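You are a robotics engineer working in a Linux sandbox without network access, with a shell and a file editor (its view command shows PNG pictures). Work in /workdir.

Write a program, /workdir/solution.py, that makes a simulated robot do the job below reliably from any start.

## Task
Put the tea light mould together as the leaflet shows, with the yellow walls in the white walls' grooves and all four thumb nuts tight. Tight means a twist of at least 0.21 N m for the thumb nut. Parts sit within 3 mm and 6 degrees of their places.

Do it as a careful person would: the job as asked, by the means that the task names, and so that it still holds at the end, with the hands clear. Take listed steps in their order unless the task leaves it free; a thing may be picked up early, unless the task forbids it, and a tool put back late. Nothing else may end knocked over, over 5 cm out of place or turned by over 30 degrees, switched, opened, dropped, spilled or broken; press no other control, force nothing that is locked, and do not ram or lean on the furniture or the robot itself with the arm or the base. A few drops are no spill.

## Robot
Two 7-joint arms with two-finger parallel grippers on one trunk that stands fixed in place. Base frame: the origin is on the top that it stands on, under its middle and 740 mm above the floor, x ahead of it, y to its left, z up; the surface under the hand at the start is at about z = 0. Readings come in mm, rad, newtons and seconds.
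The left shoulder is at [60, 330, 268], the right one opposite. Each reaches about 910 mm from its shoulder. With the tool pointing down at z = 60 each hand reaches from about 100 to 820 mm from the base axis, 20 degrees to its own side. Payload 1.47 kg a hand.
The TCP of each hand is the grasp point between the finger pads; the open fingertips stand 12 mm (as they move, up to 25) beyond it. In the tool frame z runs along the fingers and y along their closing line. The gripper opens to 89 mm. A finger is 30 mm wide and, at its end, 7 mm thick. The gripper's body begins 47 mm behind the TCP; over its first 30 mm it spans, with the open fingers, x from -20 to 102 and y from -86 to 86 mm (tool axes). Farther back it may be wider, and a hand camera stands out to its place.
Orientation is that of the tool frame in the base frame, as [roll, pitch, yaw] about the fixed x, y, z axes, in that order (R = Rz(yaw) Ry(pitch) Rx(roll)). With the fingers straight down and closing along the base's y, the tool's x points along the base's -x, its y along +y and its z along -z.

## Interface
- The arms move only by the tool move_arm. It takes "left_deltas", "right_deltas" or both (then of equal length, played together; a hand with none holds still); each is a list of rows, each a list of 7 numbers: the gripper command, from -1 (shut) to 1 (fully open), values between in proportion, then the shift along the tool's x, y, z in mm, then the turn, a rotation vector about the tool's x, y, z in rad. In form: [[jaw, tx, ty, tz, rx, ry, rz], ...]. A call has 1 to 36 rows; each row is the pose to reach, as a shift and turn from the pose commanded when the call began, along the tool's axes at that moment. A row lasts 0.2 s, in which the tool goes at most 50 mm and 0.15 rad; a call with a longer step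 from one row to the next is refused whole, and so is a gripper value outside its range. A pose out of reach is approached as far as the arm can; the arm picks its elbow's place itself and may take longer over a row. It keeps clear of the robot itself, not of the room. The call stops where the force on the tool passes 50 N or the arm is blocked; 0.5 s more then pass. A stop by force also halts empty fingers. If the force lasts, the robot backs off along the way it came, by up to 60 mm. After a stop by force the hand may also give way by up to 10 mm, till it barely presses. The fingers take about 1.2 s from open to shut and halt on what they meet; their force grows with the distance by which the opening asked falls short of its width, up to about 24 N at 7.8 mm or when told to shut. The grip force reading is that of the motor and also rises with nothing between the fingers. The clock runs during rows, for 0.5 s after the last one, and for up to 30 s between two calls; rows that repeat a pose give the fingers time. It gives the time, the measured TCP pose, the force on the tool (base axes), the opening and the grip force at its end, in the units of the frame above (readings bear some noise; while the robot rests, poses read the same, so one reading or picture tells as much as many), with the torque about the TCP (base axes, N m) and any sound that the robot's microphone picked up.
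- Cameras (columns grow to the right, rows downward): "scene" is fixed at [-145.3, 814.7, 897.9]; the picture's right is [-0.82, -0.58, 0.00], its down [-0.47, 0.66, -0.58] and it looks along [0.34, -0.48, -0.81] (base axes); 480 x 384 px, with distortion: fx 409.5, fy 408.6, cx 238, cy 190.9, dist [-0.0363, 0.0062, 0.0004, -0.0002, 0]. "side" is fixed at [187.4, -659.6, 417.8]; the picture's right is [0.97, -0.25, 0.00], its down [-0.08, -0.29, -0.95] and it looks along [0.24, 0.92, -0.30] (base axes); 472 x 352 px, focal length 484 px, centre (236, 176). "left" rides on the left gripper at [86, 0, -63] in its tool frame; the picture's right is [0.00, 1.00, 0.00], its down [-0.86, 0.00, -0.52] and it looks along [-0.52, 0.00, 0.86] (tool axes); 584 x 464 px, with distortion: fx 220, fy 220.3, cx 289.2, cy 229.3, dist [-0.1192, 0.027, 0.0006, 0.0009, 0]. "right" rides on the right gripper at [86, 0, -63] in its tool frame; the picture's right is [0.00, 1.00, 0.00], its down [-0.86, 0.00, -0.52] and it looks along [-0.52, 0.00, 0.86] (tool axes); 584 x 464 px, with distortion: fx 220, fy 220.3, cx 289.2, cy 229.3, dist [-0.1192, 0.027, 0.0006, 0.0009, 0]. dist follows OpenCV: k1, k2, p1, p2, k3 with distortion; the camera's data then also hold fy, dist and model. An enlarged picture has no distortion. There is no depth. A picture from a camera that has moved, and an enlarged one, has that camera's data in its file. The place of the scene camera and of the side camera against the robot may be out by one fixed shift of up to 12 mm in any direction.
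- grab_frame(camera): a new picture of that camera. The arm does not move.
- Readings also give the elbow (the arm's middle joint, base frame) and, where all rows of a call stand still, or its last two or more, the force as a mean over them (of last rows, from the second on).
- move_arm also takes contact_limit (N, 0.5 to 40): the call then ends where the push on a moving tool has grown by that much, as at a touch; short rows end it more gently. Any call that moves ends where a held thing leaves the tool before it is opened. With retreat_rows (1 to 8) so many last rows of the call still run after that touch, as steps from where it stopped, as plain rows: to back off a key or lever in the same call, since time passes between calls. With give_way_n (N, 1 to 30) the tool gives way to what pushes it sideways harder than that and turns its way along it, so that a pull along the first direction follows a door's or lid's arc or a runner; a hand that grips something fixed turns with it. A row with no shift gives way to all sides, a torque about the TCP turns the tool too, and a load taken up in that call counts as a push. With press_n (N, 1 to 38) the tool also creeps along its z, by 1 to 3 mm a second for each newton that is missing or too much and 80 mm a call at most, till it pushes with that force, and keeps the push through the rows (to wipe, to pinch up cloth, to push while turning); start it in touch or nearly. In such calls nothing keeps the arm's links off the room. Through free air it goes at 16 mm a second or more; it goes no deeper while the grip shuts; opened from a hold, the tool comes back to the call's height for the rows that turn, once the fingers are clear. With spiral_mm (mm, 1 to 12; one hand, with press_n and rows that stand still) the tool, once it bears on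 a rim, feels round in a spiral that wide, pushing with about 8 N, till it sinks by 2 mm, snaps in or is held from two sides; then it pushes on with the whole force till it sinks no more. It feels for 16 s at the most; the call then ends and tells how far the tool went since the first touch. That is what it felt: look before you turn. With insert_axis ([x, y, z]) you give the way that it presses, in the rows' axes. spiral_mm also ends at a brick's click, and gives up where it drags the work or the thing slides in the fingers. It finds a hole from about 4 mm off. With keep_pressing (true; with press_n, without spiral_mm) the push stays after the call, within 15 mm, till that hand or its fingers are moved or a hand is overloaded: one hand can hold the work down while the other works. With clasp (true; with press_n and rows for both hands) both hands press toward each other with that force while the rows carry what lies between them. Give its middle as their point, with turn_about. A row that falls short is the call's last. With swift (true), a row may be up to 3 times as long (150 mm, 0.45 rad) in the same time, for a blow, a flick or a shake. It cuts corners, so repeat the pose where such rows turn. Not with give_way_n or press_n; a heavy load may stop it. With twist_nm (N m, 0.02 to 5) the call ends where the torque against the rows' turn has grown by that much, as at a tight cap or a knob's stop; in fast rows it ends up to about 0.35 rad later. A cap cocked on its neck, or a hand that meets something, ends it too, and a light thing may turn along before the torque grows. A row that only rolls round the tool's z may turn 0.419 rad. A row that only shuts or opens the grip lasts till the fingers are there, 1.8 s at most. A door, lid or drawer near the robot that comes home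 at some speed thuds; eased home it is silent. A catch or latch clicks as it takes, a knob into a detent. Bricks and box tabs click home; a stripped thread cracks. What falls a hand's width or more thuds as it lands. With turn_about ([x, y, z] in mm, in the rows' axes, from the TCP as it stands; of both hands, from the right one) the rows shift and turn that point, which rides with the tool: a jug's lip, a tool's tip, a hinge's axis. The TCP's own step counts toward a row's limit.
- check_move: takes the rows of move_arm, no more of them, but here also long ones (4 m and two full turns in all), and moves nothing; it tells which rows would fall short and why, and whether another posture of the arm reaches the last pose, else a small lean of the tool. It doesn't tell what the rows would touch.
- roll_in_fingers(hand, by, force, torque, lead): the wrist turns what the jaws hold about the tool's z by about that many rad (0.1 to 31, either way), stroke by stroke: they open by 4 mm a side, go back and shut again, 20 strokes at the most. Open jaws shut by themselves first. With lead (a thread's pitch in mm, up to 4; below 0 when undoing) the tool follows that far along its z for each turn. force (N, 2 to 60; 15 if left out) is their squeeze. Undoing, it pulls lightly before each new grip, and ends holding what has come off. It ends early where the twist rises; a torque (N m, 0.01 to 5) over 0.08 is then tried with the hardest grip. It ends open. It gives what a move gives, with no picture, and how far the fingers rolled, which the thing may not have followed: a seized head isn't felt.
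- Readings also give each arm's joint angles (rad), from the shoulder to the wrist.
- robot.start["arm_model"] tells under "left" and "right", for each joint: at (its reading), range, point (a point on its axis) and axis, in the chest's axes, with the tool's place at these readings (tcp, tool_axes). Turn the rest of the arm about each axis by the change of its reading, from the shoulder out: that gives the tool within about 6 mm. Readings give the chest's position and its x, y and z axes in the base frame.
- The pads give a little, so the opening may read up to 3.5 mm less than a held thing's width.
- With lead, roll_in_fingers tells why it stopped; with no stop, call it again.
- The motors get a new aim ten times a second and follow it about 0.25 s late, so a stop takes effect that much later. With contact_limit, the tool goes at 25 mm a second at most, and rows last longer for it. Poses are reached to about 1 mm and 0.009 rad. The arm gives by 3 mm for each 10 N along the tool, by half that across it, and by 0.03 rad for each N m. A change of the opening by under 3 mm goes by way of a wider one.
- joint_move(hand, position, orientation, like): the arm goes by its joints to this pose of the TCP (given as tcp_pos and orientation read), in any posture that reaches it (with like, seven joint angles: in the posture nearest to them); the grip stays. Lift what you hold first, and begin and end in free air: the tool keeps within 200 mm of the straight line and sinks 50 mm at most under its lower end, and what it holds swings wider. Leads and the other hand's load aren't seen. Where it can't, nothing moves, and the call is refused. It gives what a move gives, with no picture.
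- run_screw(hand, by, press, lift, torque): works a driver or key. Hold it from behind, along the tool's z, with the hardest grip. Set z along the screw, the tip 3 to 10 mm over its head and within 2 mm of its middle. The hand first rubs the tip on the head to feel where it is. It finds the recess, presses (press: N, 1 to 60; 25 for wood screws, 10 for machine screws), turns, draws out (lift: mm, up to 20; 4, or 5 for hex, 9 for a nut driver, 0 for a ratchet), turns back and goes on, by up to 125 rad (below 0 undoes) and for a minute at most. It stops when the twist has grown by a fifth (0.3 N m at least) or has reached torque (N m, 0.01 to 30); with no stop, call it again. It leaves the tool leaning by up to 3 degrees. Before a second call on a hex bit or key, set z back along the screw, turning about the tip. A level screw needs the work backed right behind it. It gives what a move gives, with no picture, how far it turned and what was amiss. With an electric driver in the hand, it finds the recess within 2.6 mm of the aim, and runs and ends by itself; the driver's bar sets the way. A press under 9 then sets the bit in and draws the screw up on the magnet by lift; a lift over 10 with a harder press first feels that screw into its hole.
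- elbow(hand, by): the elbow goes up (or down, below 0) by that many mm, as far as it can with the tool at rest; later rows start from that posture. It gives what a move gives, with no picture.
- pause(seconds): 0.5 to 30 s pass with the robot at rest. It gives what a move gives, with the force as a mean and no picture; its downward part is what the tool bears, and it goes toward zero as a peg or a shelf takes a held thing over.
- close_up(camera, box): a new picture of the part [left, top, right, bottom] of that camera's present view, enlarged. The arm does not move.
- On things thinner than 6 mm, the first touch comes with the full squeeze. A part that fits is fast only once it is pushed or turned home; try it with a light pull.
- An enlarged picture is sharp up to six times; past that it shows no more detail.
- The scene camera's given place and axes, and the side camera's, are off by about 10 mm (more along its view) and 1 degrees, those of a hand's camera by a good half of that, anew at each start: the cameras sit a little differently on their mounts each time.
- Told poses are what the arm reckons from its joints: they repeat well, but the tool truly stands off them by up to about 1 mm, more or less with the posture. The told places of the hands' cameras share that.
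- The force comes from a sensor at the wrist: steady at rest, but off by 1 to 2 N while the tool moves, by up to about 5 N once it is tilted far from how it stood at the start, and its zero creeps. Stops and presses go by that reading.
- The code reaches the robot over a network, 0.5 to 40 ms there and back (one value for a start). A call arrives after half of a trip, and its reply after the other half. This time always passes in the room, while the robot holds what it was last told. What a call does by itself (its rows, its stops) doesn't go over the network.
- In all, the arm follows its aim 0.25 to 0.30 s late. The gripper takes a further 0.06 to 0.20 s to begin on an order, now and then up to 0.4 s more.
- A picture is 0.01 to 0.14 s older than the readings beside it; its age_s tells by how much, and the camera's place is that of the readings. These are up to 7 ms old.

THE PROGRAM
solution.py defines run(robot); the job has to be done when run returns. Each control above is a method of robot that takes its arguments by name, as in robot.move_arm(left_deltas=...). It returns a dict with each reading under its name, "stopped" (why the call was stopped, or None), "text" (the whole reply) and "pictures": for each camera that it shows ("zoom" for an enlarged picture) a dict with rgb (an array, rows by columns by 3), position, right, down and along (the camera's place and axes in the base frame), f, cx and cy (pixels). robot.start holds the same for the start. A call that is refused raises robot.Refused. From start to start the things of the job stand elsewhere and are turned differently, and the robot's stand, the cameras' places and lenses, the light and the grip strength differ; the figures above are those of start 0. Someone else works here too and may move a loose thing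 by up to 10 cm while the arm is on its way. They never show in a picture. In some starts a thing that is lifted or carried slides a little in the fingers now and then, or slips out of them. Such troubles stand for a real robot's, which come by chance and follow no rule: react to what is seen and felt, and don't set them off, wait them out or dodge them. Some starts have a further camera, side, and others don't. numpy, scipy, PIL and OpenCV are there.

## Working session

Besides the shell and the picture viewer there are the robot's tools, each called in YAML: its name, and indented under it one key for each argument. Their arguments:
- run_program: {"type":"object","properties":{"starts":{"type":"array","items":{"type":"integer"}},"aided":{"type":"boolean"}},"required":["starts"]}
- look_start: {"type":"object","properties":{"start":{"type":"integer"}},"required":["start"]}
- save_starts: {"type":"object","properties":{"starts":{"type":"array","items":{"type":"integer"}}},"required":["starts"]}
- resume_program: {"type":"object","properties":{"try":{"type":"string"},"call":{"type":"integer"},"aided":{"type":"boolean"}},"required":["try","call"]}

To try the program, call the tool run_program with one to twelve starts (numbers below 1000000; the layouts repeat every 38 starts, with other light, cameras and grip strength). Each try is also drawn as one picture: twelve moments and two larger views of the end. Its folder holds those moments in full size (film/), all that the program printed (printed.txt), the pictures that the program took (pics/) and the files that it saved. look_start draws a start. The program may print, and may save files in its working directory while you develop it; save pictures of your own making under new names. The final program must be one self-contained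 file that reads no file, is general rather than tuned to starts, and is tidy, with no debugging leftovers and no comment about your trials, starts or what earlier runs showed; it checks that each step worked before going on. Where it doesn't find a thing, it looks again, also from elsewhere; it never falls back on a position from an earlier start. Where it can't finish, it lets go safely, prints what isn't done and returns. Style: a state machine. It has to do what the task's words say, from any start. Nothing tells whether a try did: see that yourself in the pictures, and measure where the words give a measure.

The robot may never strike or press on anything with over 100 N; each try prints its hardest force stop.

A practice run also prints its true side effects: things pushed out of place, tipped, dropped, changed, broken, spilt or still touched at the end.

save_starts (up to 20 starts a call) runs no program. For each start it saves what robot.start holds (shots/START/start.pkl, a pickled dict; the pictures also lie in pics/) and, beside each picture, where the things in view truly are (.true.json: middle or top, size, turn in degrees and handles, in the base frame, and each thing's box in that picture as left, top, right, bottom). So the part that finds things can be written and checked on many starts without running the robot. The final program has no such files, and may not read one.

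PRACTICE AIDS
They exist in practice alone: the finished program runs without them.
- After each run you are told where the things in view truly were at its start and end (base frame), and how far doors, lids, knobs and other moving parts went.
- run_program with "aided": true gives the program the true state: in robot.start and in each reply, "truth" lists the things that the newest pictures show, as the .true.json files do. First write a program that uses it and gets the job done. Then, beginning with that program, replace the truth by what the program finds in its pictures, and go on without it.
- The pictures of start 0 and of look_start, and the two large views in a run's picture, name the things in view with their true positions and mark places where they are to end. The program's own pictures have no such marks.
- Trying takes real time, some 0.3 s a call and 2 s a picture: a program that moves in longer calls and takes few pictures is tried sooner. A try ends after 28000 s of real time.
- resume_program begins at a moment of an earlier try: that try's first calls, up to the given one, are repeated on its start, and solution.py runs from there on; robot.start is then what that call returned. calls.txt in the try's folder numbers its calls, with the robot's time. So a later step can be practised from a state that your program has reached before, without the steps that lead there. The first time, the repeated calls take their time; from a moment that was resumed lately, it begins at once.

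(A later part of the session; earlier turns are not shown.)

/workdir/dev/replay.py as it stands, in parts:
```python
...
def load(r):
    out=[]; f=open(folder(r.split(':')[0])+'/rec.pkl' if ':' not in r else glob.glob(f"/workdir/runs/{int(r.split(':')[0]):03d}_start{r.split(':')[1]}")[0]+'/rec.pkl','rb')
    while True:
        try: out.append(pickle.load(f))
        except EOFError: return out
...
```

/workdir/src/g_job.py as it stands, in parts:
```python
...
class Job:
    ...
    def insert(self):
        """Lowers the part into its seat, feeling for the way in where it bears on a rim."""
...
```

View /workdir/tmp/a.png

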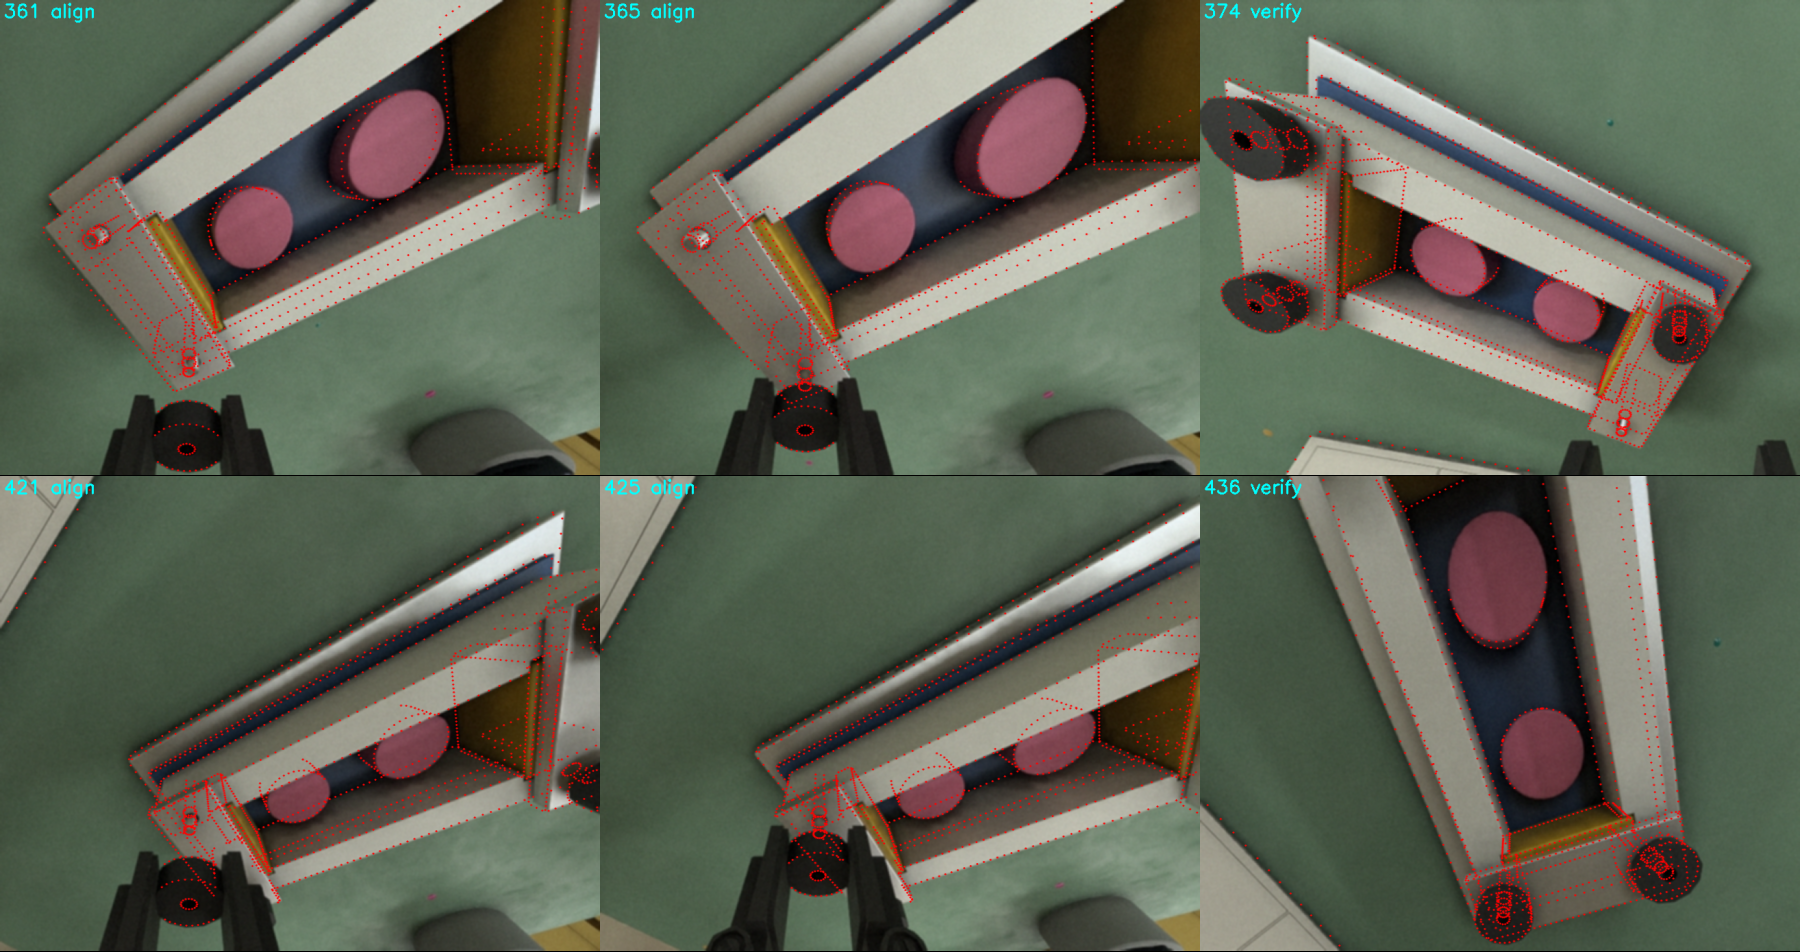

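```bash
cd /workdir; python3 dev/nuts.py 16 | awk '{print $1,$2,$NF}' | tr '\n' ';'; cat src/b_parts.py | sed -n 1,164p
```

```text
39 n270 38.4;39 n302 38.7;39 n331 38.4;39 n382 38.0;44 n269 39.3;44 n299 39.1;44 n329 37.9;44 n407 38.6;50 n354 38.2;50 n382 38.1;50 n409 37.9;50 n550 38.5;53 n353 38.7;53 n384 43.8;53 n413 38.7;53 n469 37.7;55 n273 38.4;55 n302 38.3;55 n331 38.5;55 n380 37.9;63 n333 38.0;63 n375 38.1;63 n416 38.6;63 n715 38.2;69 n299 38.5;69 n328 38.3;69 n359 38.0;69 n410 38.0;73 n448 38.5;73 n554 21.1;73 n557 16.9;73 n584 7.9;73 n617 20.9;73 n620 10.9;74 n279 37.8;74 n309 3.3;74 n355 37.6;74 n417 37.7;74 n444 38.7;

# ----------------------------------------------------------------------------
# The kit, the other things on the table, and the gripper
# ----------------------------------------------------------------------------

PLATE_TOP, MAT_TOP, PIN_TOP, STUD_TOP = 14.0, 20.0, 27.0, 77.0
STUD_X, STUD_Y, PIN_X, GROOVE_X = 92.0, 38.0, 34.0, 77.0
WALL_TOP = MAT_TOP + 40.0
BAR_TOP = WALL_TOP + 8.0
STUDS = [(i * STUD_X, j * STUD_Y) for i, j in ((1, 1), (-1, -1), (1, -1), (-1, 1))]
REST_TOP = 12.0


def plate_shape():
    shape = Shape().prism(rectangle(248.4, 138.4), 0.8, PLATE_TOP - 0.8, METAL, 6.0, bevel=0.8)
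    shape.prism(rectangle(231.0, 111.0), PLATE_TOP + 0.5, MAT_TOP - 0.5, BLUE, 4.0, bevel=0.5)
    for stud in STUDS:
        shape.prism(polygon(2.85, 20, stud), MAT_TOP, STUD_TOP - 0.7, METAL, 5.0, smooth=True)
    for side in (1, -1):
        shape.post((side * PIN_X, 0), 3.0, MAT_TOP, PIN_TOP)
    return shape


def core_shape():
    shape = Shape(PINK).prism(polygon(19.5, 40), -9, 9, PINK, 3.0, bevel=0.5, smooth=True)
    return shape.hole((0, 0), 3.3, -9.5, -1)


def long_wall_shape():
    """The grooves are on the +y side."""
    outline = [(110, -10), (110, 10)]
    for x in (GROOVE_X, -GROOVE_X):
        outline += [(x + 6.8, 10), (x + 6.8, 5.2), (x - 6.8, 5.2), (x - 6.8, 10)]
    shape = Shape(PALE, METAL).prism(outline + [(-110, 10), (-110, -10)], -20, 20, PALE, 4.0)
    for x, side in itertools.product((STUD_X, -STUD_X), (1, -1)):
        shape.hole((x, 0), 3.7, 20 * side, side)
    return shape


def short_wall_shape():
    return Shape(YELLOW).prism(rectangle(62.6, 9.6), -18.8, 18.8, YELLOW, 2.5, bevel=1.2)


def bar_shape():
    shape = Shape(METAL, PALE).prism(rectangle(104, 36), -4, 4, METAL, 3.0)
    for x, side in itertools.product((STUD_Y, -STUD_Y), (1, -1)):
        shape.hole((x, 0), 3.7, 4 * side, side)
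    return shape


def nut_shape():
    """A knob on a narrow brass hub."""
    shape = Shape(DARK).prism(polygon(13.7, 36), -3.5, 7.5, DARK, 3.0, smooth=True).post((0, 0), 7, -7.5, -3.5)
    return shape.hole((0, 0), 3.1, 7.5)


def leaflet_shape():
    """A board that leans away along +x from its foot at x = 0."""
    shape, top = Shape(PALE, METAL, DARK, YELLOW), np.array([160.0, 0, 265])
    front = unit(np.array([-265.0, 0, 160]))
    shape.edge((0, -210, 0), (0, 210, 0), front, -UP, PALE, 10.0)
    for side in (1, -1):
        shape.edge((0, 210 * side, 0), top + (0, 210 * side, 0), front, (0, side, 0), PALE, 10.0)
    return shape.solid([(x, y, z) for x, z in ((0, 0), (160, 265), (193, 0)) for y in (210, -210)])


class Mark:
    """A feature that tells which way round a part is: its points differ in colour from plain ones."""

    def __init__(self, points, plain, facing, channels):
        self.points, self.plain = np.array(points, float), np.array(plain, float)
        self.facing, self.channels = facing, channels


def ring(radius, height, count=8):
    return np.c_[polygon(radius, count), np.full(count, height)]


GROOVE_MARKS = [Mark([(x + dx, 7.6, 20 * side) for dx in (-3, 0, 3)],
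                     [(x + dx, 7.6, 20 * side) for dx in (-13, 14, -18)], side * UP, (2, 2, 1))
                for x in (GROOVE_X, -GROOVE_X) for side in (1, -1)]
HOLE_MARKS = [Mark(ring(1.0, -9.5, 4), ring(9.0, -9.5), -UP, (0, 0, 1))]
HUB_MARKS = [Mark(ring(5.3, -7.5), ring(11.5, -3.5), -UP, (0, 1, 0))] + [
    Mark([7 * way - 5.5 * UP], [13.7 * way + 2 * UP], way, (0, 1, 0)) for way in ring(1, 0)]


class Kind:
    """A kind of part.  Its frame is at its middle, z up, and the fingers close along its y to seat it."""

    def __init__(self, name, shape, size, seats, entry, guided, tip_height, symmetry, marks=()):
        self.name, self.shape, self.tint, self.seats = name, shape, shape.tints[0], seats
        self.size = np.array(size, float)
        self.length, self.width, self.height = size
        self.entry = entry              # height at which its underside first meets the mould
        self.guided = guided            # height over its seat from which it can be pressed home without jamming
        self.tip_height = tip_height    # of the fingertips over its underside
        self.round = symmetry is None
        self.turns = np.arange(24) * math.pi / 12 if self.round else symmetry   # about z, leaving it the same
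        self.marks = marks
        self.edges = shape.samples[shape.samples[:, 12] == self.tint]
        body = shift(z=self.edges[:, 2].mean())
        self.flip = body @ turned(Y_AXIS if self.round else UP, math.pi) @ inverse(body)    # only marks show it

    @property
    def outline(self):
        return polygon(self.width / 2, 16) if self.round else rectangle(self.length, self.width)

    def regrips(self, up):
        """How often a part that lies with this direction of its own upward has to be turned to stand right."""
        axis = np.abs(up).argmax()
        if axis == 2:
            return 2 if self.round and up[2] < 0 else 0
        return 2 if axis == 1 and self.length > FULL_OPENING else 1


PLATE = plate_shape()
CORE = Kind("mould core", core_shape(), (40, 40, 19), [upright(s * PIN_X, 0, MAT_TOP + 9.5) for s in (1, -1)],
            PIN_TOP, 6.0, 3.5, None, HOLE_MARKS)
LONG_WALL = Kind("long wall", long_wall_shape(), (220, 20, 40),
                 [upright(0, -STUD_Y, MAT_TOP + 20), upright(0, STUD_Y, MAT_TOP + 20, math.pi)],
                 STUD_TOP, 9.0, 21.0, (0,), GROOVE_MARKS)
SHORT_WALL = Kind("short wall", short_wall_shape(), (65, 12, 40),
                  [upright(s * GROOVE_X, 0, MAT_TOP + 20, math.pi / 2) for s in (1, -1)],
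                  WALL_TOP, 39.0, 21.0, (0, math.pi))
BAR = Kind("clamp bar", bar_shape(), (104, 36, 8),
           [upright(s * STUD_X, 0, WALL_TOP + 4, math.pi / 2) for s in (1, -1)],
           STUD_TOP, 7.0, 1.5, (0, math.pi))
NUT = Kind("thumb nut", nut_shape(), (27.4, 27.4, 15), [upright(x, y, BAR_TOP + 7.5) for x, y in STUDS],
           STUD_TOP, 12.0, 3.5, None, HUB_MARKS)
LEAFLET_ORDER = (CORE, LONG_WALL, SHORT_WALL, BAR, NUT)

LEAFLET = leaflet_shape()
CLOCK = Shape(DARK, PALE, METAL).prism(polygon(110, 48), 40, 52, NOT_TABLE, 15.0, smooth=True).post((0, 0), 71, 0, 40)
BAR_REST = (Shape(YELLOW, PINK).block((17, 27), (-60, 60), (0, REST_TOP)).block((-27, -17), (-60, 60), (0, REST_TOP))
            .block((-17, 17), (-5, 5), (0, 5)))
ARM_BASE = (Shape(PALE, METAL).post((0, 0), 65, 0, 12).post((0, 0), 49, 0, 160).post((0, 0), 85, 160, 340)
            .block((-110, 0), (-35, 35), (0, 60)))
BASE_ZONE = Shape().solid([(*p, z) for p in polygon(77, 24) for z in (0, 40)])    # the robot lets no finger in here
TRUNK = (Shape(DARK, PALE, METAL).post((0, 0), 52, 0, 75).block((-115, 68), (-30, 30), (70, 105))
         .solid([(x + dx, y, z) for x, z in ((0, 100), (-110, 760)) for dx in (-25, 25) for y in (-25, 25)]))

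FULL_OPENING = 89.0


def fingertip(opening):
    """How far the fingertips stand beyond the TCP; they swing out on links as they close."""
    return math.sqrt(54.7 ** 2 - (opening / 2 - 9) ** 2) - 29.7


@functools.lru_cache(maxsize=None)
def gripper(opening, with_camera=True):
    shape, half, tip = Shape(), opening / 2, fingertip(opening)
    for s in (1, -1):
        shape.block((-15.3, 15.3), (s * half, s * (half + 7.5)), (tip - 39, tip))
        shape.block((-9.5, 9.5), (s * half, s * (half + 14)), (tip - 40, tip - 9))
        shape.block((-14, 14), (s * min(half, 25), s * (half + 18)), (-47, tip - 36))
        links = ((half + 5, tip - 40), (half + 18, tip - 40), (min(half + 49, 88), tip - 58),
                 (min(half + 49, 88), tip - 76), (45, -85))
        shape.solid([(x, s * y, z) for x in (-8, 8) for y, z in links])
    shape.solid([(s * x, y, z) for s in (1, -1) for x, z in ((24, -43), (34, -140)) for y in (-50, 50)])
    if with_camera:
        shape.block((-52, -25), (-18, 18), (-108, -68)).block((60, 106), (-24, 24), (-95, -52))
        shape.post((0, 0), 50, -300, -140)
```

```bash
cd /workdir; python3 dev/nuts.py 16 | grep -E "^(73|74|53)"; cat runs/016_start73/printed.txt | cut -c1-250 | tail -20; cat runs/016_start74/printed.txt | cut -c1-250| tail; python3 - <<'E'
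import sys; sys.path.insert(0,'dev')
import replay
for R in('016:73','016:74','035:129'):
  c=replay.load(R)
  for n,(name,kw,rep) in enumerate(c):
    if name=='roll_in_fingers':
        h=kw['hand']; print(R,n,h,kw['by'],kw['torque'],rep[h+'_tcp_pos'],rep[h+'_orientation'],rep[h+'_joint angles'],rep['fingers rolled'],rep['strokes'],(rep['stopped'] or '')[:70])
E
```

```text
53 n353 r h=[] w43.2 F[-0.1, 0.4, -0.5] z102.1 | 18.3/7 64s z99.2 w40 d0.8 | 18.3/7 63s z97.2 w42 d1.1 | 2.1/3 16s z96.9 w42 d1.5 tot 38.7
53 n384 l h=['5.6'] w26.0 F[-0.3, 0.5, 0.3] z102.4 | 18.3/7 63s z99.3 w39 d0.3 | 19.0/7 65s z97.3 w42 d1.0 | 6.5/5 39s z97.3 w41 d1.6 tot 43.8
53 n413 l h=['5.8'] w26.0 F[-0.2, 1.2, 0.1] z103.1 | 18.3/7 64s z100.9 w40 d0.4 | 18.3/7 64s z97.3 w42 d0.5 | 2.1/3 17s z96.7 w42 d0.5 tot 38.7
53 n469 r h=['6.2'] w27.5 F[0.4, 0.5, 0.4] z101.6 | 18.9/7 64s z99.1 w41 d0.5 | 18.9/7 64s z95.6 w40 d0.3 | 0.0/2 13s z95.1 w40 d0.4 tot 37.7
73 n448 r h=['5.1'] w27.3 F[0.4, 0.2, 1.2] z100.2 | 18.5/7 65s z95.7 w41 d0.8 | 18.5/7 65s z93.9 w42 d0.7 | 1.5/3 15s z93.5 w42 d1.1 tot 38.5
73 n554 l h=['4.7'] w26.0 F[-0.5, -0.6, 0.6] z102.0 | 21.1/7 66s z99.8 w39 d2.8 tot 21.1
73 n557 l h=['4.7'] w39.1 F[-0.3, -0.1, -0.4] z100.3 | 16.9/7 63s z98.5 w39 d0.4 tot 16.9
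73 n584 l h=['6.5'] w27.6 F[-0.4, -0.1, -0.1] z102.3 | 7.9/9 56s z101.0 w28 d0.3 tot 7.9
73 n617 l h=[] w43.1 F[0.0, 0.0, 0.0] z102.3 | 20.9/7 66s z99.5 w42 d0.8 tot 20.9
73 n620 l h=[] w41.9 F[-0.1, -0.1, 0.1] z99.4 | 10.9/5 41s z98.2 w41 d0.4 tot 10.9
74 n279 l h=['7.1'] w27.1 F[2.7, -0.6, 0.1] z102.8 | 19.2/7 65s z102.6 w41 d0.5 | 18.6/8 73s z100.5 w42 d0.3 tot 37.8
74 n309 r h=['6.7'] w27.7 F[3.3, 1.6, -3.2] z102.7 | 3.3/2 21s z104.1 w0 d5.4 tot 3.3
74 n355 r h=['5.9'] w27.7 F[2.5, 0.0, -0.7] z102.8 | 19.2/7 66s z100.5 w42 d0.7 | 18.4/8 74s z97.1 w41 d1.0 tot 37.6
74 n417 r h=['4.7'] w28.1 F[-0.1, 0.1, 0.6] z100.2 | 19.2/7 65s z95.7 w42 d1.2 | 18.5/9 83s z92.6 w39 d0.5 tot 37.7
74 n444 r h=['5.9'] w28.1 F[-0.2, -0.3, -0.1] z101.8 | 18.3/7 65s z100.0 w42 d0.6 | 18.3/7 67s z97.6 w40 d0.8 | 2.1/3 16s z97.3 w42 d0.5 tot 38.7
Setback in insert: the long wall stopped 7.5 mm over its seat
Setback in insert: the long wall stopped 35.2 mm over its seat
Setback in verify: the long wall is not seen where it was left
Setback in carry: no clear way
Setback in align: the thumb nut has slid too far in the fingers
Setback in tighten: the nut did not come tight: the arm has no room for the strokes
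Setback in search: the arm was stopped in row 10 (left hand): the held thing left the tool; the commanded pose is now the measured one
ABORT by time
Setback in tighten: the nut did not come tight: the grip shut on nothing
Setback in approach: no clear way
The mould is put together and all four nuts are tight.
016:73 448 right 31 0.3 [354.6, 100.0, 95.7] [-3.127, 0.028, -1.791] [0.96, 0.319, 0.01, 2.044, -0.007, 0.747, 2.768] 18.5 7 
016:73 450 right 31 0.3 [355.3, 99.6, 93.9] [-3.122, 0.023, -1.791] [0.983, 0.325, -0.01, 2.04, -0.01, 0.747, 2.77] 18.5 7 
016:73 452 right 31 0.3 [354.3, 99.8, 93.5] [-3.128, -0.005, -0.697] [0.827, 0.337, 0.154, 2.026, -0.08, 0.77, 1.724] 1.484 3 the twist at the wrist rose to the torque asked for
016:73 554 left 31 0.3 [169.0, 103.3, 99.8] [3.126, -0.011, -0.197] [2.859, 0.131, -1.826, 2.482, -2.934, -0.684, -2.466] 21.118 7 
016:73 557 left 31 0.3 [168.3, 103.2, 98.5] [3.135, 0.004, 1.478] [2.587, 0.56, -1.775, 2.546, -2.391, -0.867, -1.424] 16.86 7 the twist at the wrist rose to the torque asked for
016:73 584 left 31 0.3 [352.8, 176.5, 101.0] [-3.136, -0.011, -0.326] [0.689, 0.215, -0.227, 2.173, -3.081, -0.75, -3.046] 7.906 9 the arm has no room for the strokes
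016:73 617 left 31 0.3 [462.7, 208.3, 99.5] [3.134, 0.012, 0.276] [0.34, 0.49, -0.077, 1.766, -3.081, -0.895, -2.632] 20.944 7 
016:73 620 left 31 0.3 [462.4, 208.4, 98.2] [3.138, 0.0, 1.827] [0.686, 0.532, -0.541, 1.792, -2.805, -0.908, -1.318] 10.856 5 the twist at the wrist rose to the torque asked for
016:74 279 left 31 0.3 [374.0, -26.7, 102.6] [-3.134, 0.012, 2.03] [-0.218, 0.408, 1.107, 2.18, -0.49, 0.822, -3.056] 19.199 7 
016:74 281 left 31 0.3 [374.1, -26.9, 100.5] [-3.133, 0.014, 2.576] [-0.086, 0.328, 0.96, 2.196, -0.38, 0.775, -2.585] 18.605 8 the twist at the wrist rose to the torque asked for
016:74 309 right 31 0.3 [367.0, 52.3, 104.1] [-3.135, -0.003, 0.632] [1.299, 0.251, -0.419, 2.135, 0.154, 0.777, 0.15] 3.316 2 the grip shut on nothing
016:74 355 right 31 0.3 [371.1, 48.7, 100.5] [3.14, 0.006, -2.428] [1.67, 0.344, -0.822, 2.129, 0.353, 0.801, 3.058] 19.199 7 
016:74 357 right 31 0.3 [370.9, 48.5, 97.1] [-3.14, 0.014, -1.547] [1.445, 0.286, -0.583, 2.145, 0.239, 0.759, 2.255] 18.413 8 the twist at the wrist rose to the torque asked for
016:74 417 right 31 0.3 [189.4, -34.2, 95.7] [-3.129, 0.005, -2.433] [0.066, -0.576, 1.157, 2.695, 0.712, 0.841, 3.065] 19.199 7 
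016:74 419 right 31 0.3 [189.7, -34.9, 92.6] [3.14, 0.005, -1.463] [0.25, -0.415, 0.962, 2.723, 0.524, 0.733, 2.227] 18.5 9 the twist at the wrist rose to the torque asked for
016:74 444 right 31 0.3 [186.7, 40.7, 100.0] [-3.138, 0.005, -1.553] [0.564, -0.063, 0.681, 2.508, 0.061, 0.679, 2.749] 18.326 7 
016:74 446 right 31 0.3 [186.7, 40.4, 97.6] [3.133, 0.004, -1.545] [0.515, -0.054, 0.724, 2.505, 0.072, 0.677, 2.73] 18.326 7 
016:74 448 right 31 0.3 [186.7, 40.9, 97.3] [3.142, 0.005, 0.002] [0.574, -0.047, 0.667, 2.501, 0.054, 0.681, 1.197] 2.077 3 the twist at the wrist rose to the torque asked for
035:129 294 right 31 0.3 [347.7, -57.1, 97.7] [3.135, -0.007, -1.894] [-1.096, 0.072, 1.852, 2.477, -0.105, 0.696, 2.73] 18.326 7 
035:129 296 right 31 0.3 [345.1, -56.4, 96.4] [-3.138, -0.007, -1.909] [-1.094, 0.08, 1.857, 2.487, -0.133, 0.686, 2.777] 18.326 7 
035:129 298 right 31 0.3 [344.6, -57.5, 96.2] [-3.14, -0.009, -1.505] [-1.04, 0.113, 1.801, 2.491, -0.188, 0.689, 2.412] 1.693 3 the twist at the wrist rose to the torque asked for
035:129 337 left 31 0.3 [268.3, -52.0, 98.9] [-3.14, 0.004, 2.428] [0.34, 0.112, 0.733, 2.351, -0.115, 0.705, -2.7] 18.675 7 
035:129 339 left 31 0.3 [268.7, -51.4, 95.6] [3.14, -0.012, -2.016] [0.476, 0.108, 0.59, 2.356, -0.077, 0.691, -0.892] 17.174 8 
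035:129 341 left 31 0.3 [268.9, -51.3, 95.1] [-3.138, -0.009, -2.456] [0.445, 0.11, 0.623, 2.358, -0.087, 0.691, -1.325] 1.082 3 the twist at the wrist rose to the torque asked for
035:129 369 left 31 0.3 [288.8, 132.2, 95.0] [-3.138, 0.002, 3.037] [1.222, -0.387, -0.555, 2.801, -0.312, 0.696, -2.304] 18.309 8 
035:129 371 left 31 0.3 [288.5, 131.7, 94.9] [-3.142, -0.007, -2.77] [1.267, -0.393, -0.604, 2.794, -0.332, 0.707, -1.815] 3.91 4 the twist at the wrist rose to the torque asked for
035:129 429 left 31 0.3 [364.2, 123.0, 98.8] [-3.141, -0.003, 3.021] [0.534, -0.115, 0.063, 2.583, 0.014, 0.677, -2.677] 18.326 7 
035:129 431 left 31 0.3 [363.4, 123.5, 95.2] [-3.138, -0.002, 3.035] [0.515, -0.112, 0.082, 2.594, 0.021, 0.66, -2.667] 18.326 7 
035:129 433 left 31 0.3 [363.9, 124.9, 95.4] [-3.137, -0.011, -1.986] [0.431, -0.117, 0.161, 2.599, 0.047, 0.653, -1.433] 2.304 3 the twist at the wrist rose to the torque asked for
```

```bash
cd /workdir; sed -n 60,128p src/c_vision.py; sed -n 262,445p src/c_vision.py; cat dev/t_search.py; cat dev/mkresume.py
```

```text
    """A picture from a hand's camera, with the pose and opening of that hand."""

    def __init__(self, picture, hand):
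        super().__init__(picture)
        self.hand = hand
        self.tool = frame(camera_pose(picture)[:3, :3] @ hand.told_mount[:3, :3].T, hand.tool[:3, 3])
        self.fingers = gripper(round(hand.opening), False)
        self.rgb = cv2.GaussianBlur(picture["rgb"].astype(np.float32), (0, 0), 0.7)
        self._tints = {}

    @property
    def camera(self):
        return self.tool @ self.hand.mount

    def blockers(self, things, margin=1.5):
        return [(self.fingers, self.tool, 2.0 if self.hand.calibrated else 7.0)] + [(*t, margin) for t in things]

    def sees(self, points, things):
        camera = self.camera
        seen = self.shows(apply(inverse(camera), points))
        for shape, pose, margin in self.blockers(things):
            seen[seen] = ~shape.hides(pose, camera[:3, 3], points[seen], margin)
        return seen

    def background(self, things, tint, stride, far=1500.0):
        """Small pictures of the known things: their depth, and where they could be taken for the tint."""
        camera, rays = self.camera, self.rays(stride)
        ends = apply(camera, far * rays.reshape(-1, 3))
        depth, alike = np.ones(len(ends)), np.zeros(len(ends), bool)
        for shape, pose, margin in self.blockers(things, 1.0):
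            hits = shape.first_hit(pose, camera[:3, 3], ends, margin)
            alike = np.where(hits < depth, tint in shape.tints, alike)
            depth = np.minimum(depth, hits)
        return far * depth.reshape(rays.shape[:2]), alike.reshape(rays.shape[:2])

    def values(self, image, points):
        return sample(image, self.pixels(apply(inverse(self.camera), points))[None])[0]

    def table_colour(self):
        """The commonest colour of the table ahead of the robot."""
        points = np.array(list(itertools.product(range(150, 460, 6), range(-300, 400, 6), [0.0])))
        colours = self.values(log_colour(cv2.GaussianBlur(self.rgb, (0, 0), 1.0)), points[self.sees(points, [])])
        counts, *bins = np.histogram2d(*colours[:, :2].T, 80, [(-1, 1)] * 2)
        peak = np.unravel_index(cv2.GaussianBlur(counts, (0, 0), 1.2).argmax(), counts.shape)
        commonest = [edges[i:i + 2].mean() for edges, i in zip(bins, peak)]
        return np.median(colours[np.linalg.norm(colours[:, :2] - commonest, axis=1) < 0.08], axis=0)

    def colour(self):
        return (log_colour(cv2.GaussianBlur(self.rgb, (0, 0), 0.6)) - self.hand.table_colour).astype(np.float32)

    def tint(self, which):
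        """How well each pixel agrees with the tint, from 0 to 1."""
        if which not in self._tints:
            red, blue, light = cv2.split(self.colour)
            grey = ramp(red, 0.05, 0.12) * ramp(red, 0.42, 0.32) * ramp(blue, -0.08, 0.0) * ramp(blue, 0.42, 0.3)
            self._tints[which] = {
                BLUE: lambda: ramp(blue, 0.25, 0.42) * ramp(red, 0.25, 0.1),
                PINK: lambda: ramp(red, 0.36, 0.56) * ramp(blue, 0.0, 0.2),
                YELLOW: lambda: 0.6 * ramp(blue, -0.05, -0.25) * ramp(red, 0.12, 0.24) + 0.4 * ramp(blue, -0.3, -0.6),
                PALE: lambda: grey * ramp(light, -0.5, -0.1),
                METAL: lambda: grey * ramp(light, -0.7, -0.3),
                DARK: lambda: (np.maximum(grey, ramp(light, -0.8, -1.1) * ramp(np.abs(blue), 0.35, 0.22))
                               * (0.65 * ramp(light, 0.45, 0.15) + 0.35 * ramp(light, 0.0, -0.35))),
                NOT_TABLE: lambda: np.maximum(ramp(np.hypot(red, blue), 0.1, 0.2), ramp(light, 0.55, 0.8)),
                HOLE: lambda: light * 3,
            }[which]().astype(np.float32)
        return self._tints[which]



def lies_flipped(views, kind, pose, things):
    """Whether the marks show the part to be the other way round."""
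    verdict = 0.0
    for view, mark, (sign, place) in itertools.product(views, kind.marks, ((-1, pose), (1, pose @ kind.flip))):
        eye, count = view.camera[:3, 3], len(mark.points)
        points = apply(place, np.vstack([mark.points, mark.plain]))
        sight = eye - points[0]
        square_on = unit(sight) @ place[:3, :3] @ mark.facing
        seen = view.sees(points, things) & ~kind.shape.hides(place, eye, points, -0.8)
        if square_on > 0.25 and seen[:count].mean() > 0.6 and seen[count:].mean() > 0.4:
            colours = view.values(view.colour, points)
            contrast = np.abs(colours[:count][seen[:count]].mean(axis=0)
                              - np.median(colours[count:][seen[count:]], axis=0)) @ mark.channels
            verdict += sign * (contrast - 0.2) * square_on * view.focal[0] / np.linalg.norm(sight)
    return verdict > 0


# ----------------------------------------------------------------------------
# Searching the table for a flat outline at a known height
# ----------------------------------------------------------------------------

NO_EDGE = (0.3, 0.0, 0.3)       # the edge tensor that is assumed where no camera sees the table


class Pattern:
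    """Points that should show a tint, points that should not, and edge points with their normals."""

    def __init__(self, tint, height, inside, outside, edges, normals, yaws):
        self.tint, self.height, self.yaws = tint, height, yaws
        self.inside, self.outside, self.edges, self.normals = map(np.array, (inside, outside, edges, normals))

    @classmethod
    def of_outline(cls, outline, tint, height):
        ahead = np.roll(outline, -1, axis=0)
        edges, normals = [], []
        for a, b in zip(outline, ahead):
            count = 1 if len(outline) > 4 else int(np.clip(np.linalg.norm(b - a) / 7, 4, 9))
            edges += [a + (b - a) * part for part in (np.arange(count) + 0.5) / count]
            normals += [unit(np.array([b[1] - a[1], a[0] - b[0]]))] * count
        edges, normals = np.array(edges), np.array(normals)
        extent = outline.max(axis=0)
        inside = edges * (1 - np.minimum(5, 0.45 * extent) / extent)
        turns = 1 if len(outline) > 4 else int(np.clip(extent[0], 30, 90))
        return cls(tint, height, inside, edges + 6 * normals, edges, normals, np.arange(turns) * math.pi / turns)


class TopMap:
    """The pictures of several views, laid over each other on a level plane."""

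    def __init__(self, views, height, tint, things, area, cell=2.0):
        self.corner, self.cell = np.array(area[0], float), cell
        counts = (np.ceil((np.array(area[1]) - self.corner) / cell / 3) * 3).astype(int)
        x, y = np.meshgrid(*(self.corner[k] + cell * np.arange(counts[k]) for k in (0, 1)))
        plane = np.dstack([x, y, np.full(x.shape, height)])
        coarse = plane[1::3, 1::3]
        total, self.fill, self.tensor = np.zeros(x.shape), np.zeros(x.shape), np.zeros((*x.shape, 3))
        for view in views:
            seen = view.sees(coarse.reshape(-1, 3), things).reshape(coarse.shape[:2])
            points = apply(inverse(view.camera), plane)
            steepness = (view.camera[2, 3] - height) / np.linalg.norm(points, axis=2)
            weight = np.kron(seen, np.ones((3, 3))) * steepness ** 4
            pixels = view.pixels(points)
            rgb = sample(view.rgb, pixels)
            gx, gy = (cv2.Sobel(rgb, -1, *order) / (8 * (rgb.mean(axis=2, keepdims=True) + 25))
                      for order in ((1, 0), (0, 1)))
            tensor = np.dstack([(gx * gx).sum(axis=2), (gx * gy).sum(axis=2), (gy * gy).sum(axis=2)])
            tensor /= tensor[..., :1] + tensor[..., 2:] + 0.07 ** 2
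            self.tensor += tensor * weight[..., None]
            self.fill += sample(view.tint(tint), pixels) * weight
            total += weight
        self.seen = total > 0.02
        self.fill = np.where(self.seen, self.fill / np.maximum(total, 1e-6), 0.5)
        self.tensor = np.where(self.seen[..., None], self.tensor / np.maximum(total, 1e-6)[..., None], NO_EDGE)

    def matches(self, pattern, limit, spacing):
        """The best placings of the pattern, as upright poses at height zero."""
        pad = int(np.linalg.norm(pattern.outside, axis=1).max() / self.cell) + 2
        fill = np.pad(self.fill, pad, constant_values=0.5)
        tensor = np.dstack([np.pad(self.tensor[..., k], pad, constant_values=v) for k, v in enumerate(NO_EDGE)])
        width, fill, tensor = fill.shape[1], fill.ravel(), tensor.reshape(-1, 3)
        tinted = cv2.dilate((self.seen & (self.fill > 0.6)).astype(np.uint8), np.ones((5, 5)))
        centres = np.flatnonzero(np.pad(tinted, pad))
        found = []
        for yaw in pattern.yaws:
            turn = upright(0, 0, 0, yaw)[:2, :2].T
            inner, outer, edges = (np.rint(points @ turn / self.cell).astype(int) @ (1, width)
                                   for points in (pattern.inside, pattern.outside, pattern.edges))
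            spots = centres[fill[centres[:, None] + inner[::4]].mean(axis=1) > 0.5]
            spots = spots[fill[spots[:, None] + outer[::3]].mean(axis=1) < 0.85]
            inside, outside = (fill[spots[:, None] + offsets].mean(axis=1) for offsets in (inner, outer))
            likely = (inside > 0.55) & (outside < 0.8)
            spots, score = spots[likely], (inside * (1 - 0.7 * outside))[likely]
            nx, ny = (pattern.normals @ turn).T
            score *= np.einsum("ijk,jk->i", tensor[spots[:, None] + edges], np.c_[nx * nx, 2 * nx * ny, ny * ny])
            score /= len(edges)
            places = (np.c_[spots % width, spots // width] - pad) * self.cell + self.corner
            found.append(np.c_[places, np.full(len(spots), yaw), score][score > 0.12])
        found, poses = np.vstack(found), []
        while len(found) and len(poses) < limit:
            x, y, yaw, _ = found[found[:, 3].argmax()]
            poses.append(upright(x, y, 0, yaw))
            local = (found[:, :2] - (x, y)) @ poses[-1][:2, :2]
            found = found[(np.abs(local) > spacing).any(axis=1)]
        return poses


# ----------------------------------------------------------------------------
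# Searching the space round a spot for a part that may lie any way up
# ----------------------------------------------------------------------------

class TintedSpace:
    """For each cell of space, how well the views that see it agree on a tint."""

    CELL, RADIUS, HEIGHT, STRIDE = 3.0, 240.0, 135.0, 2

    def __init__(self, views, tint, things, spot):
        self.corner = np.r_[spot[:2, 3] - self.RADIUS, -self.CELL + 1]
        counts = (np.array([2 * self.RADIUS, 2 * self.RADIUS, self.HEIGHT]) / self.CELL).astype(int)
        cells = self.corner + self.CELL * np.indices(counts).reshape(3, -1, counts[2]).transpose(1, 2, 0)
        total, fill = np.zeros(cells.shape[:2]), np.zeros(cells.shape[:2])
        for view in views:
            depth, alike = view.background(things, tint, self.STRIDE)
            points = apply(inverse(view.camera), cells)
            pixels = view.pixels(points)
            column, row = np.clip(np.rint(pixels / self.STRIDE), 0, np.flip(depth.shape) - 1).astype(int).T
            seen = view.shows(points) & (points[..., 2] < depth[row, column].T)
            fill += seen * sample(view.tint(tint), pixels) * np.where(alike[row, column].T, 0.75, 1.0)
            total += seen
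        self.fill = np.zeros(counts)
        self.fill[1:-1, 1:-1, 1:-1] = ((fill / np.maximum(total, 2)) ** 2).reshape(counts)[1:-1, 1:-1, 1:-1]

    def at(self, points):
        cells = np.clip(np.rint((points - self.corner) / self.CELL), 0, np.array(self.fill.shape) - 1).astype(int)
        return self.fill[cells[..., 0], cells[..., 1], cells[..., 2]]

    def matches(self, kind, limit):
        """Poses in which the part's edges lie just inside the tinted space, from an annealed random search."""
        rng, tinted = np.random.default_rng(0), np.argwhere(self.fill > 0.4)
        if len(tinted) < 20:
            return []
        edges = kind.edges[rng.permutation(len(kind.edges))[:48]]
        outward = unit(edges[:, 6:9] + edges[:, 9:12])
        inner, outer = edges[:, :3] - 2.0 * outward, edges[:, :3] + 4.5 * outward

        def rate(turns, places):
            inside, outside = (self.at(points @ turns.transpose(0, 2, 1) + places[:, None]).mean(axis=1)
                               for points in (inner, outer))
            return inside - 0.5 * outside

        count = 40000
        places = self.corner + self.CELL * tinted[rng.integers(len(tinted), size=count)]
        lean = rng.normal(size=(count, 3)) * rng.choice((0.0, 0.15, 0.6), size=(count, 1))
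        stances = Rotation.create_group("O")[rng.integers(24, size=count)]
        turns = (Rotation.from_rotvec(rng.uniform(0, 7, (count, 1)) * UP) * Rotation.from_rotvec(lean)
                 * stances).as_matrix()
        for keep, step in zip(np.geomspace(600, 80, 12).astype(int), np.geomspace(6, 0.8, 12)):
            scores = rate(turns, places)
            best = distinct(turns, places, scores, kind, keep, step)
            turns, places = np.repeat(turns[best], 25, axis=0), np.repeat(places[best], 25, axis=0)
            moves = step * rng.normal(size=(len(places), 6)) * (np.arange(len(places)) % 25 > 0)[:, None]
            turns = turns @ Rotation.from_rotvec(moves[:, 3:] * turn_per_mm(kind)).as_matrix()
            places = places + 0.7 * moves[:, :3]
        scores = rate(turns, places)
        return [frame(turns[i], places[i]) for i in distinct(turns, places, scores, kind, limit, 7) if scores[i] > 0.2]


def turn_per_mm(kind):
    """The turns about the part's own axes that move its corners by a millimetre."""
    return 2 / np.sqrt(kind.size @ kind.size - kind.size ** 2)


def distinct(turns, places, scores, kind, limit, spacing):
    """The indices of the best placings, leaving out those that cover the same space as a better one."""
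    order = np.argsort(-scores)[:20 * limit + 2000]
    spans = np.einsum("nij,j,nkj->nik", turns[order], kind.size / 2, turns[order]).reshape(-1, 9)
    keys, chosen = np.c_[places[order], 0.7 * spans], []
    while len(order) and len(chosen) < limit:
        chosen.append(order[0])
        apart = np.linalg.norm(keys - keys[0], axis=1) > spacing
        order, keys = order[apart], keys[apart]
    return chosen
"""t_search.py RUN:START:n(first picture or earlier)[:KIND]  : fits of the any-pose search, with statistics"""
import sys,time; sys.path.insert(0,'/workdir/dev')
from snap import *
def search_views(RUN,n):
    calls,sn=data(RUN); ns=[]
    for m in sorted(sn):
        if m>=n:
            if state(sn[m])=='search' and 'calibrate' not in sn[m]['stack'] and len(ns)<4: ns.append(m)
            elif ns: break
    job=job_at(RUN,ns[0]); views=[view(RUN,m,job) for m in ns]; job.world.note_floor(views)
    return job,views,shift(*np.mean([v.tool[:2,3] for v in views],0))
def stats(w,views,kind,f):
    th=w.things(); per=[tint_share([v],kind,f.pose,th) for v in views]
    return f"{f.pose[:3,3].round()} up{f.pose[2,:3]} sup {f.support:.2f} sc {f.score:.2f} n {f.count} merit {f.merit:.1f} bot {kind.shape.bottom(f.pose):.1f} clear {w.clearance([(kind.shape,f.pose)]):.1f} "+' '.join('%.2f/%.1f'%p for p in per)
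if __name__=='__main__':
  for a in sys.argv[1:]:
    r,s,n,*k=a.split(':'); job,views,spot=search_views(r+':'+s,int(n)); w=job.world
    for kind in LEAFLET_ORDER:
        if w.missing(kind) or k and getattr(S,k[0]) is kind:
            if k: w.parts=[p for p in w.parts if p.kind is not kind or p.seat is not None]
            w.tumbled.add(kind); print(a,kind.name,len(views),spot[:2,3].round())
            st=w.standing_fits(views,kind,(spot[:2,3]-260,spot[:2,3]+260))
            for f in st: print('  standing',stats(w,views,kind,f))
            seen=[]
            for f in sorted(w.fallen_fits(views,kind,spot,[]),key=lambda f:-f.merit):
                if all(gap(f.pose,p)>6 for p in seen): print('  any     ',stats(w,views,kind,f)); seen.append(f.pose)
"""mkresume.py RUN:START call  -> dev/_state.py : job state at the first state boundary at or after that call (OWN source)."""
import sys,os,io,glob,pickle,base64,zlib,types; sys.path.insert(0,'/workdir/dev')
import replay
RUN,at=sys.argv[1],int(sys.argv[2]); num,st=RUN.split(':')
src=open(glob.glob(f'/workdir/runs/{int(num):03d}_start{st}/solution.py')[0]).read()
i=src.index('# ---- development recorder'); j=src.index("print(_tb.format_exc()[-900:])")+len("print(_tb.format_exc()[-900:])")
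m=types.ModuleType('M'); sys.modules['M']=m; ns=m.__dict__; exec(src[:i]+src[j:],ns)
P=replay.Player(replay.load(RUN)); Job=ns['Job']
class Got(BaseException): pass
names=[n for n in ('survey','choose','approach','grasp','carry','align','insert','tighten','release','verify','recover','finish','set_down','inspect','search') if hasattr(Job,n)]
def wrapf(n,f):
    def g(s):
        if P.n>=at: raise Got(s,n)
        return f(s)
    g.__name__=n; return g
for n in names: setattr(Job,n,wrapf(n,getattr(Job,n)))
try: ns['run'](P)
except Got as e: job,state=e.args
class Pk(pickle.Pickler):
    def persistent_id(s,o):
        if o is P: return 'robot'
        if isinstance(o,(ns['Shape'],ns['Kind'])):
            for k,v in ns.items():
                if v is o: return k
            for k,v in ns.items():
                if getattr(v,'shape',None) is o: return k+'.shape'
            return 'None'
        if isinstance(o,ns['View']): return 'None'
f=io.BytesIO(); Pk(f).dump(job.__dict__)
open('/workdir/dev/_state.py','w').write(f'''# ---- resume hook ----
import pickle as _p2, io as _io, base64 as _b, zlib as _z
_STATE={base64.b64encode(zlib.compress(f.getvalue()))!r}
def _init(s,robot):
    class U(_p2.Unpickler):
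        def persistent_load(u,k): return robot if k=='robot' else eval(k,globals())
        def find_class(u,mod,n): return globals()[n] if mod=='M' else super().find_class(mod,n)
    s.__dict__.update(U(_io.BytesIO(_z.decompress(_b.b64decode(_STATE)))).load())
    s._first=True
    if '_patch' in globals(): _patch(s)
Job.__init__=_init
_sv=Job.survey
def _survey(s):
    if s._first:
        s._first=False; return s.{state}
    return _sv(s)
_survey.__name__='survey'
Job.survey=_survey
''')
print('resume at call',P.n,'state',state,len(f.getvalue()))
```

```bash
cd /workdir; python3 dev/snap.py 035:43 315-332 2 800
```

```text
(no output)
```

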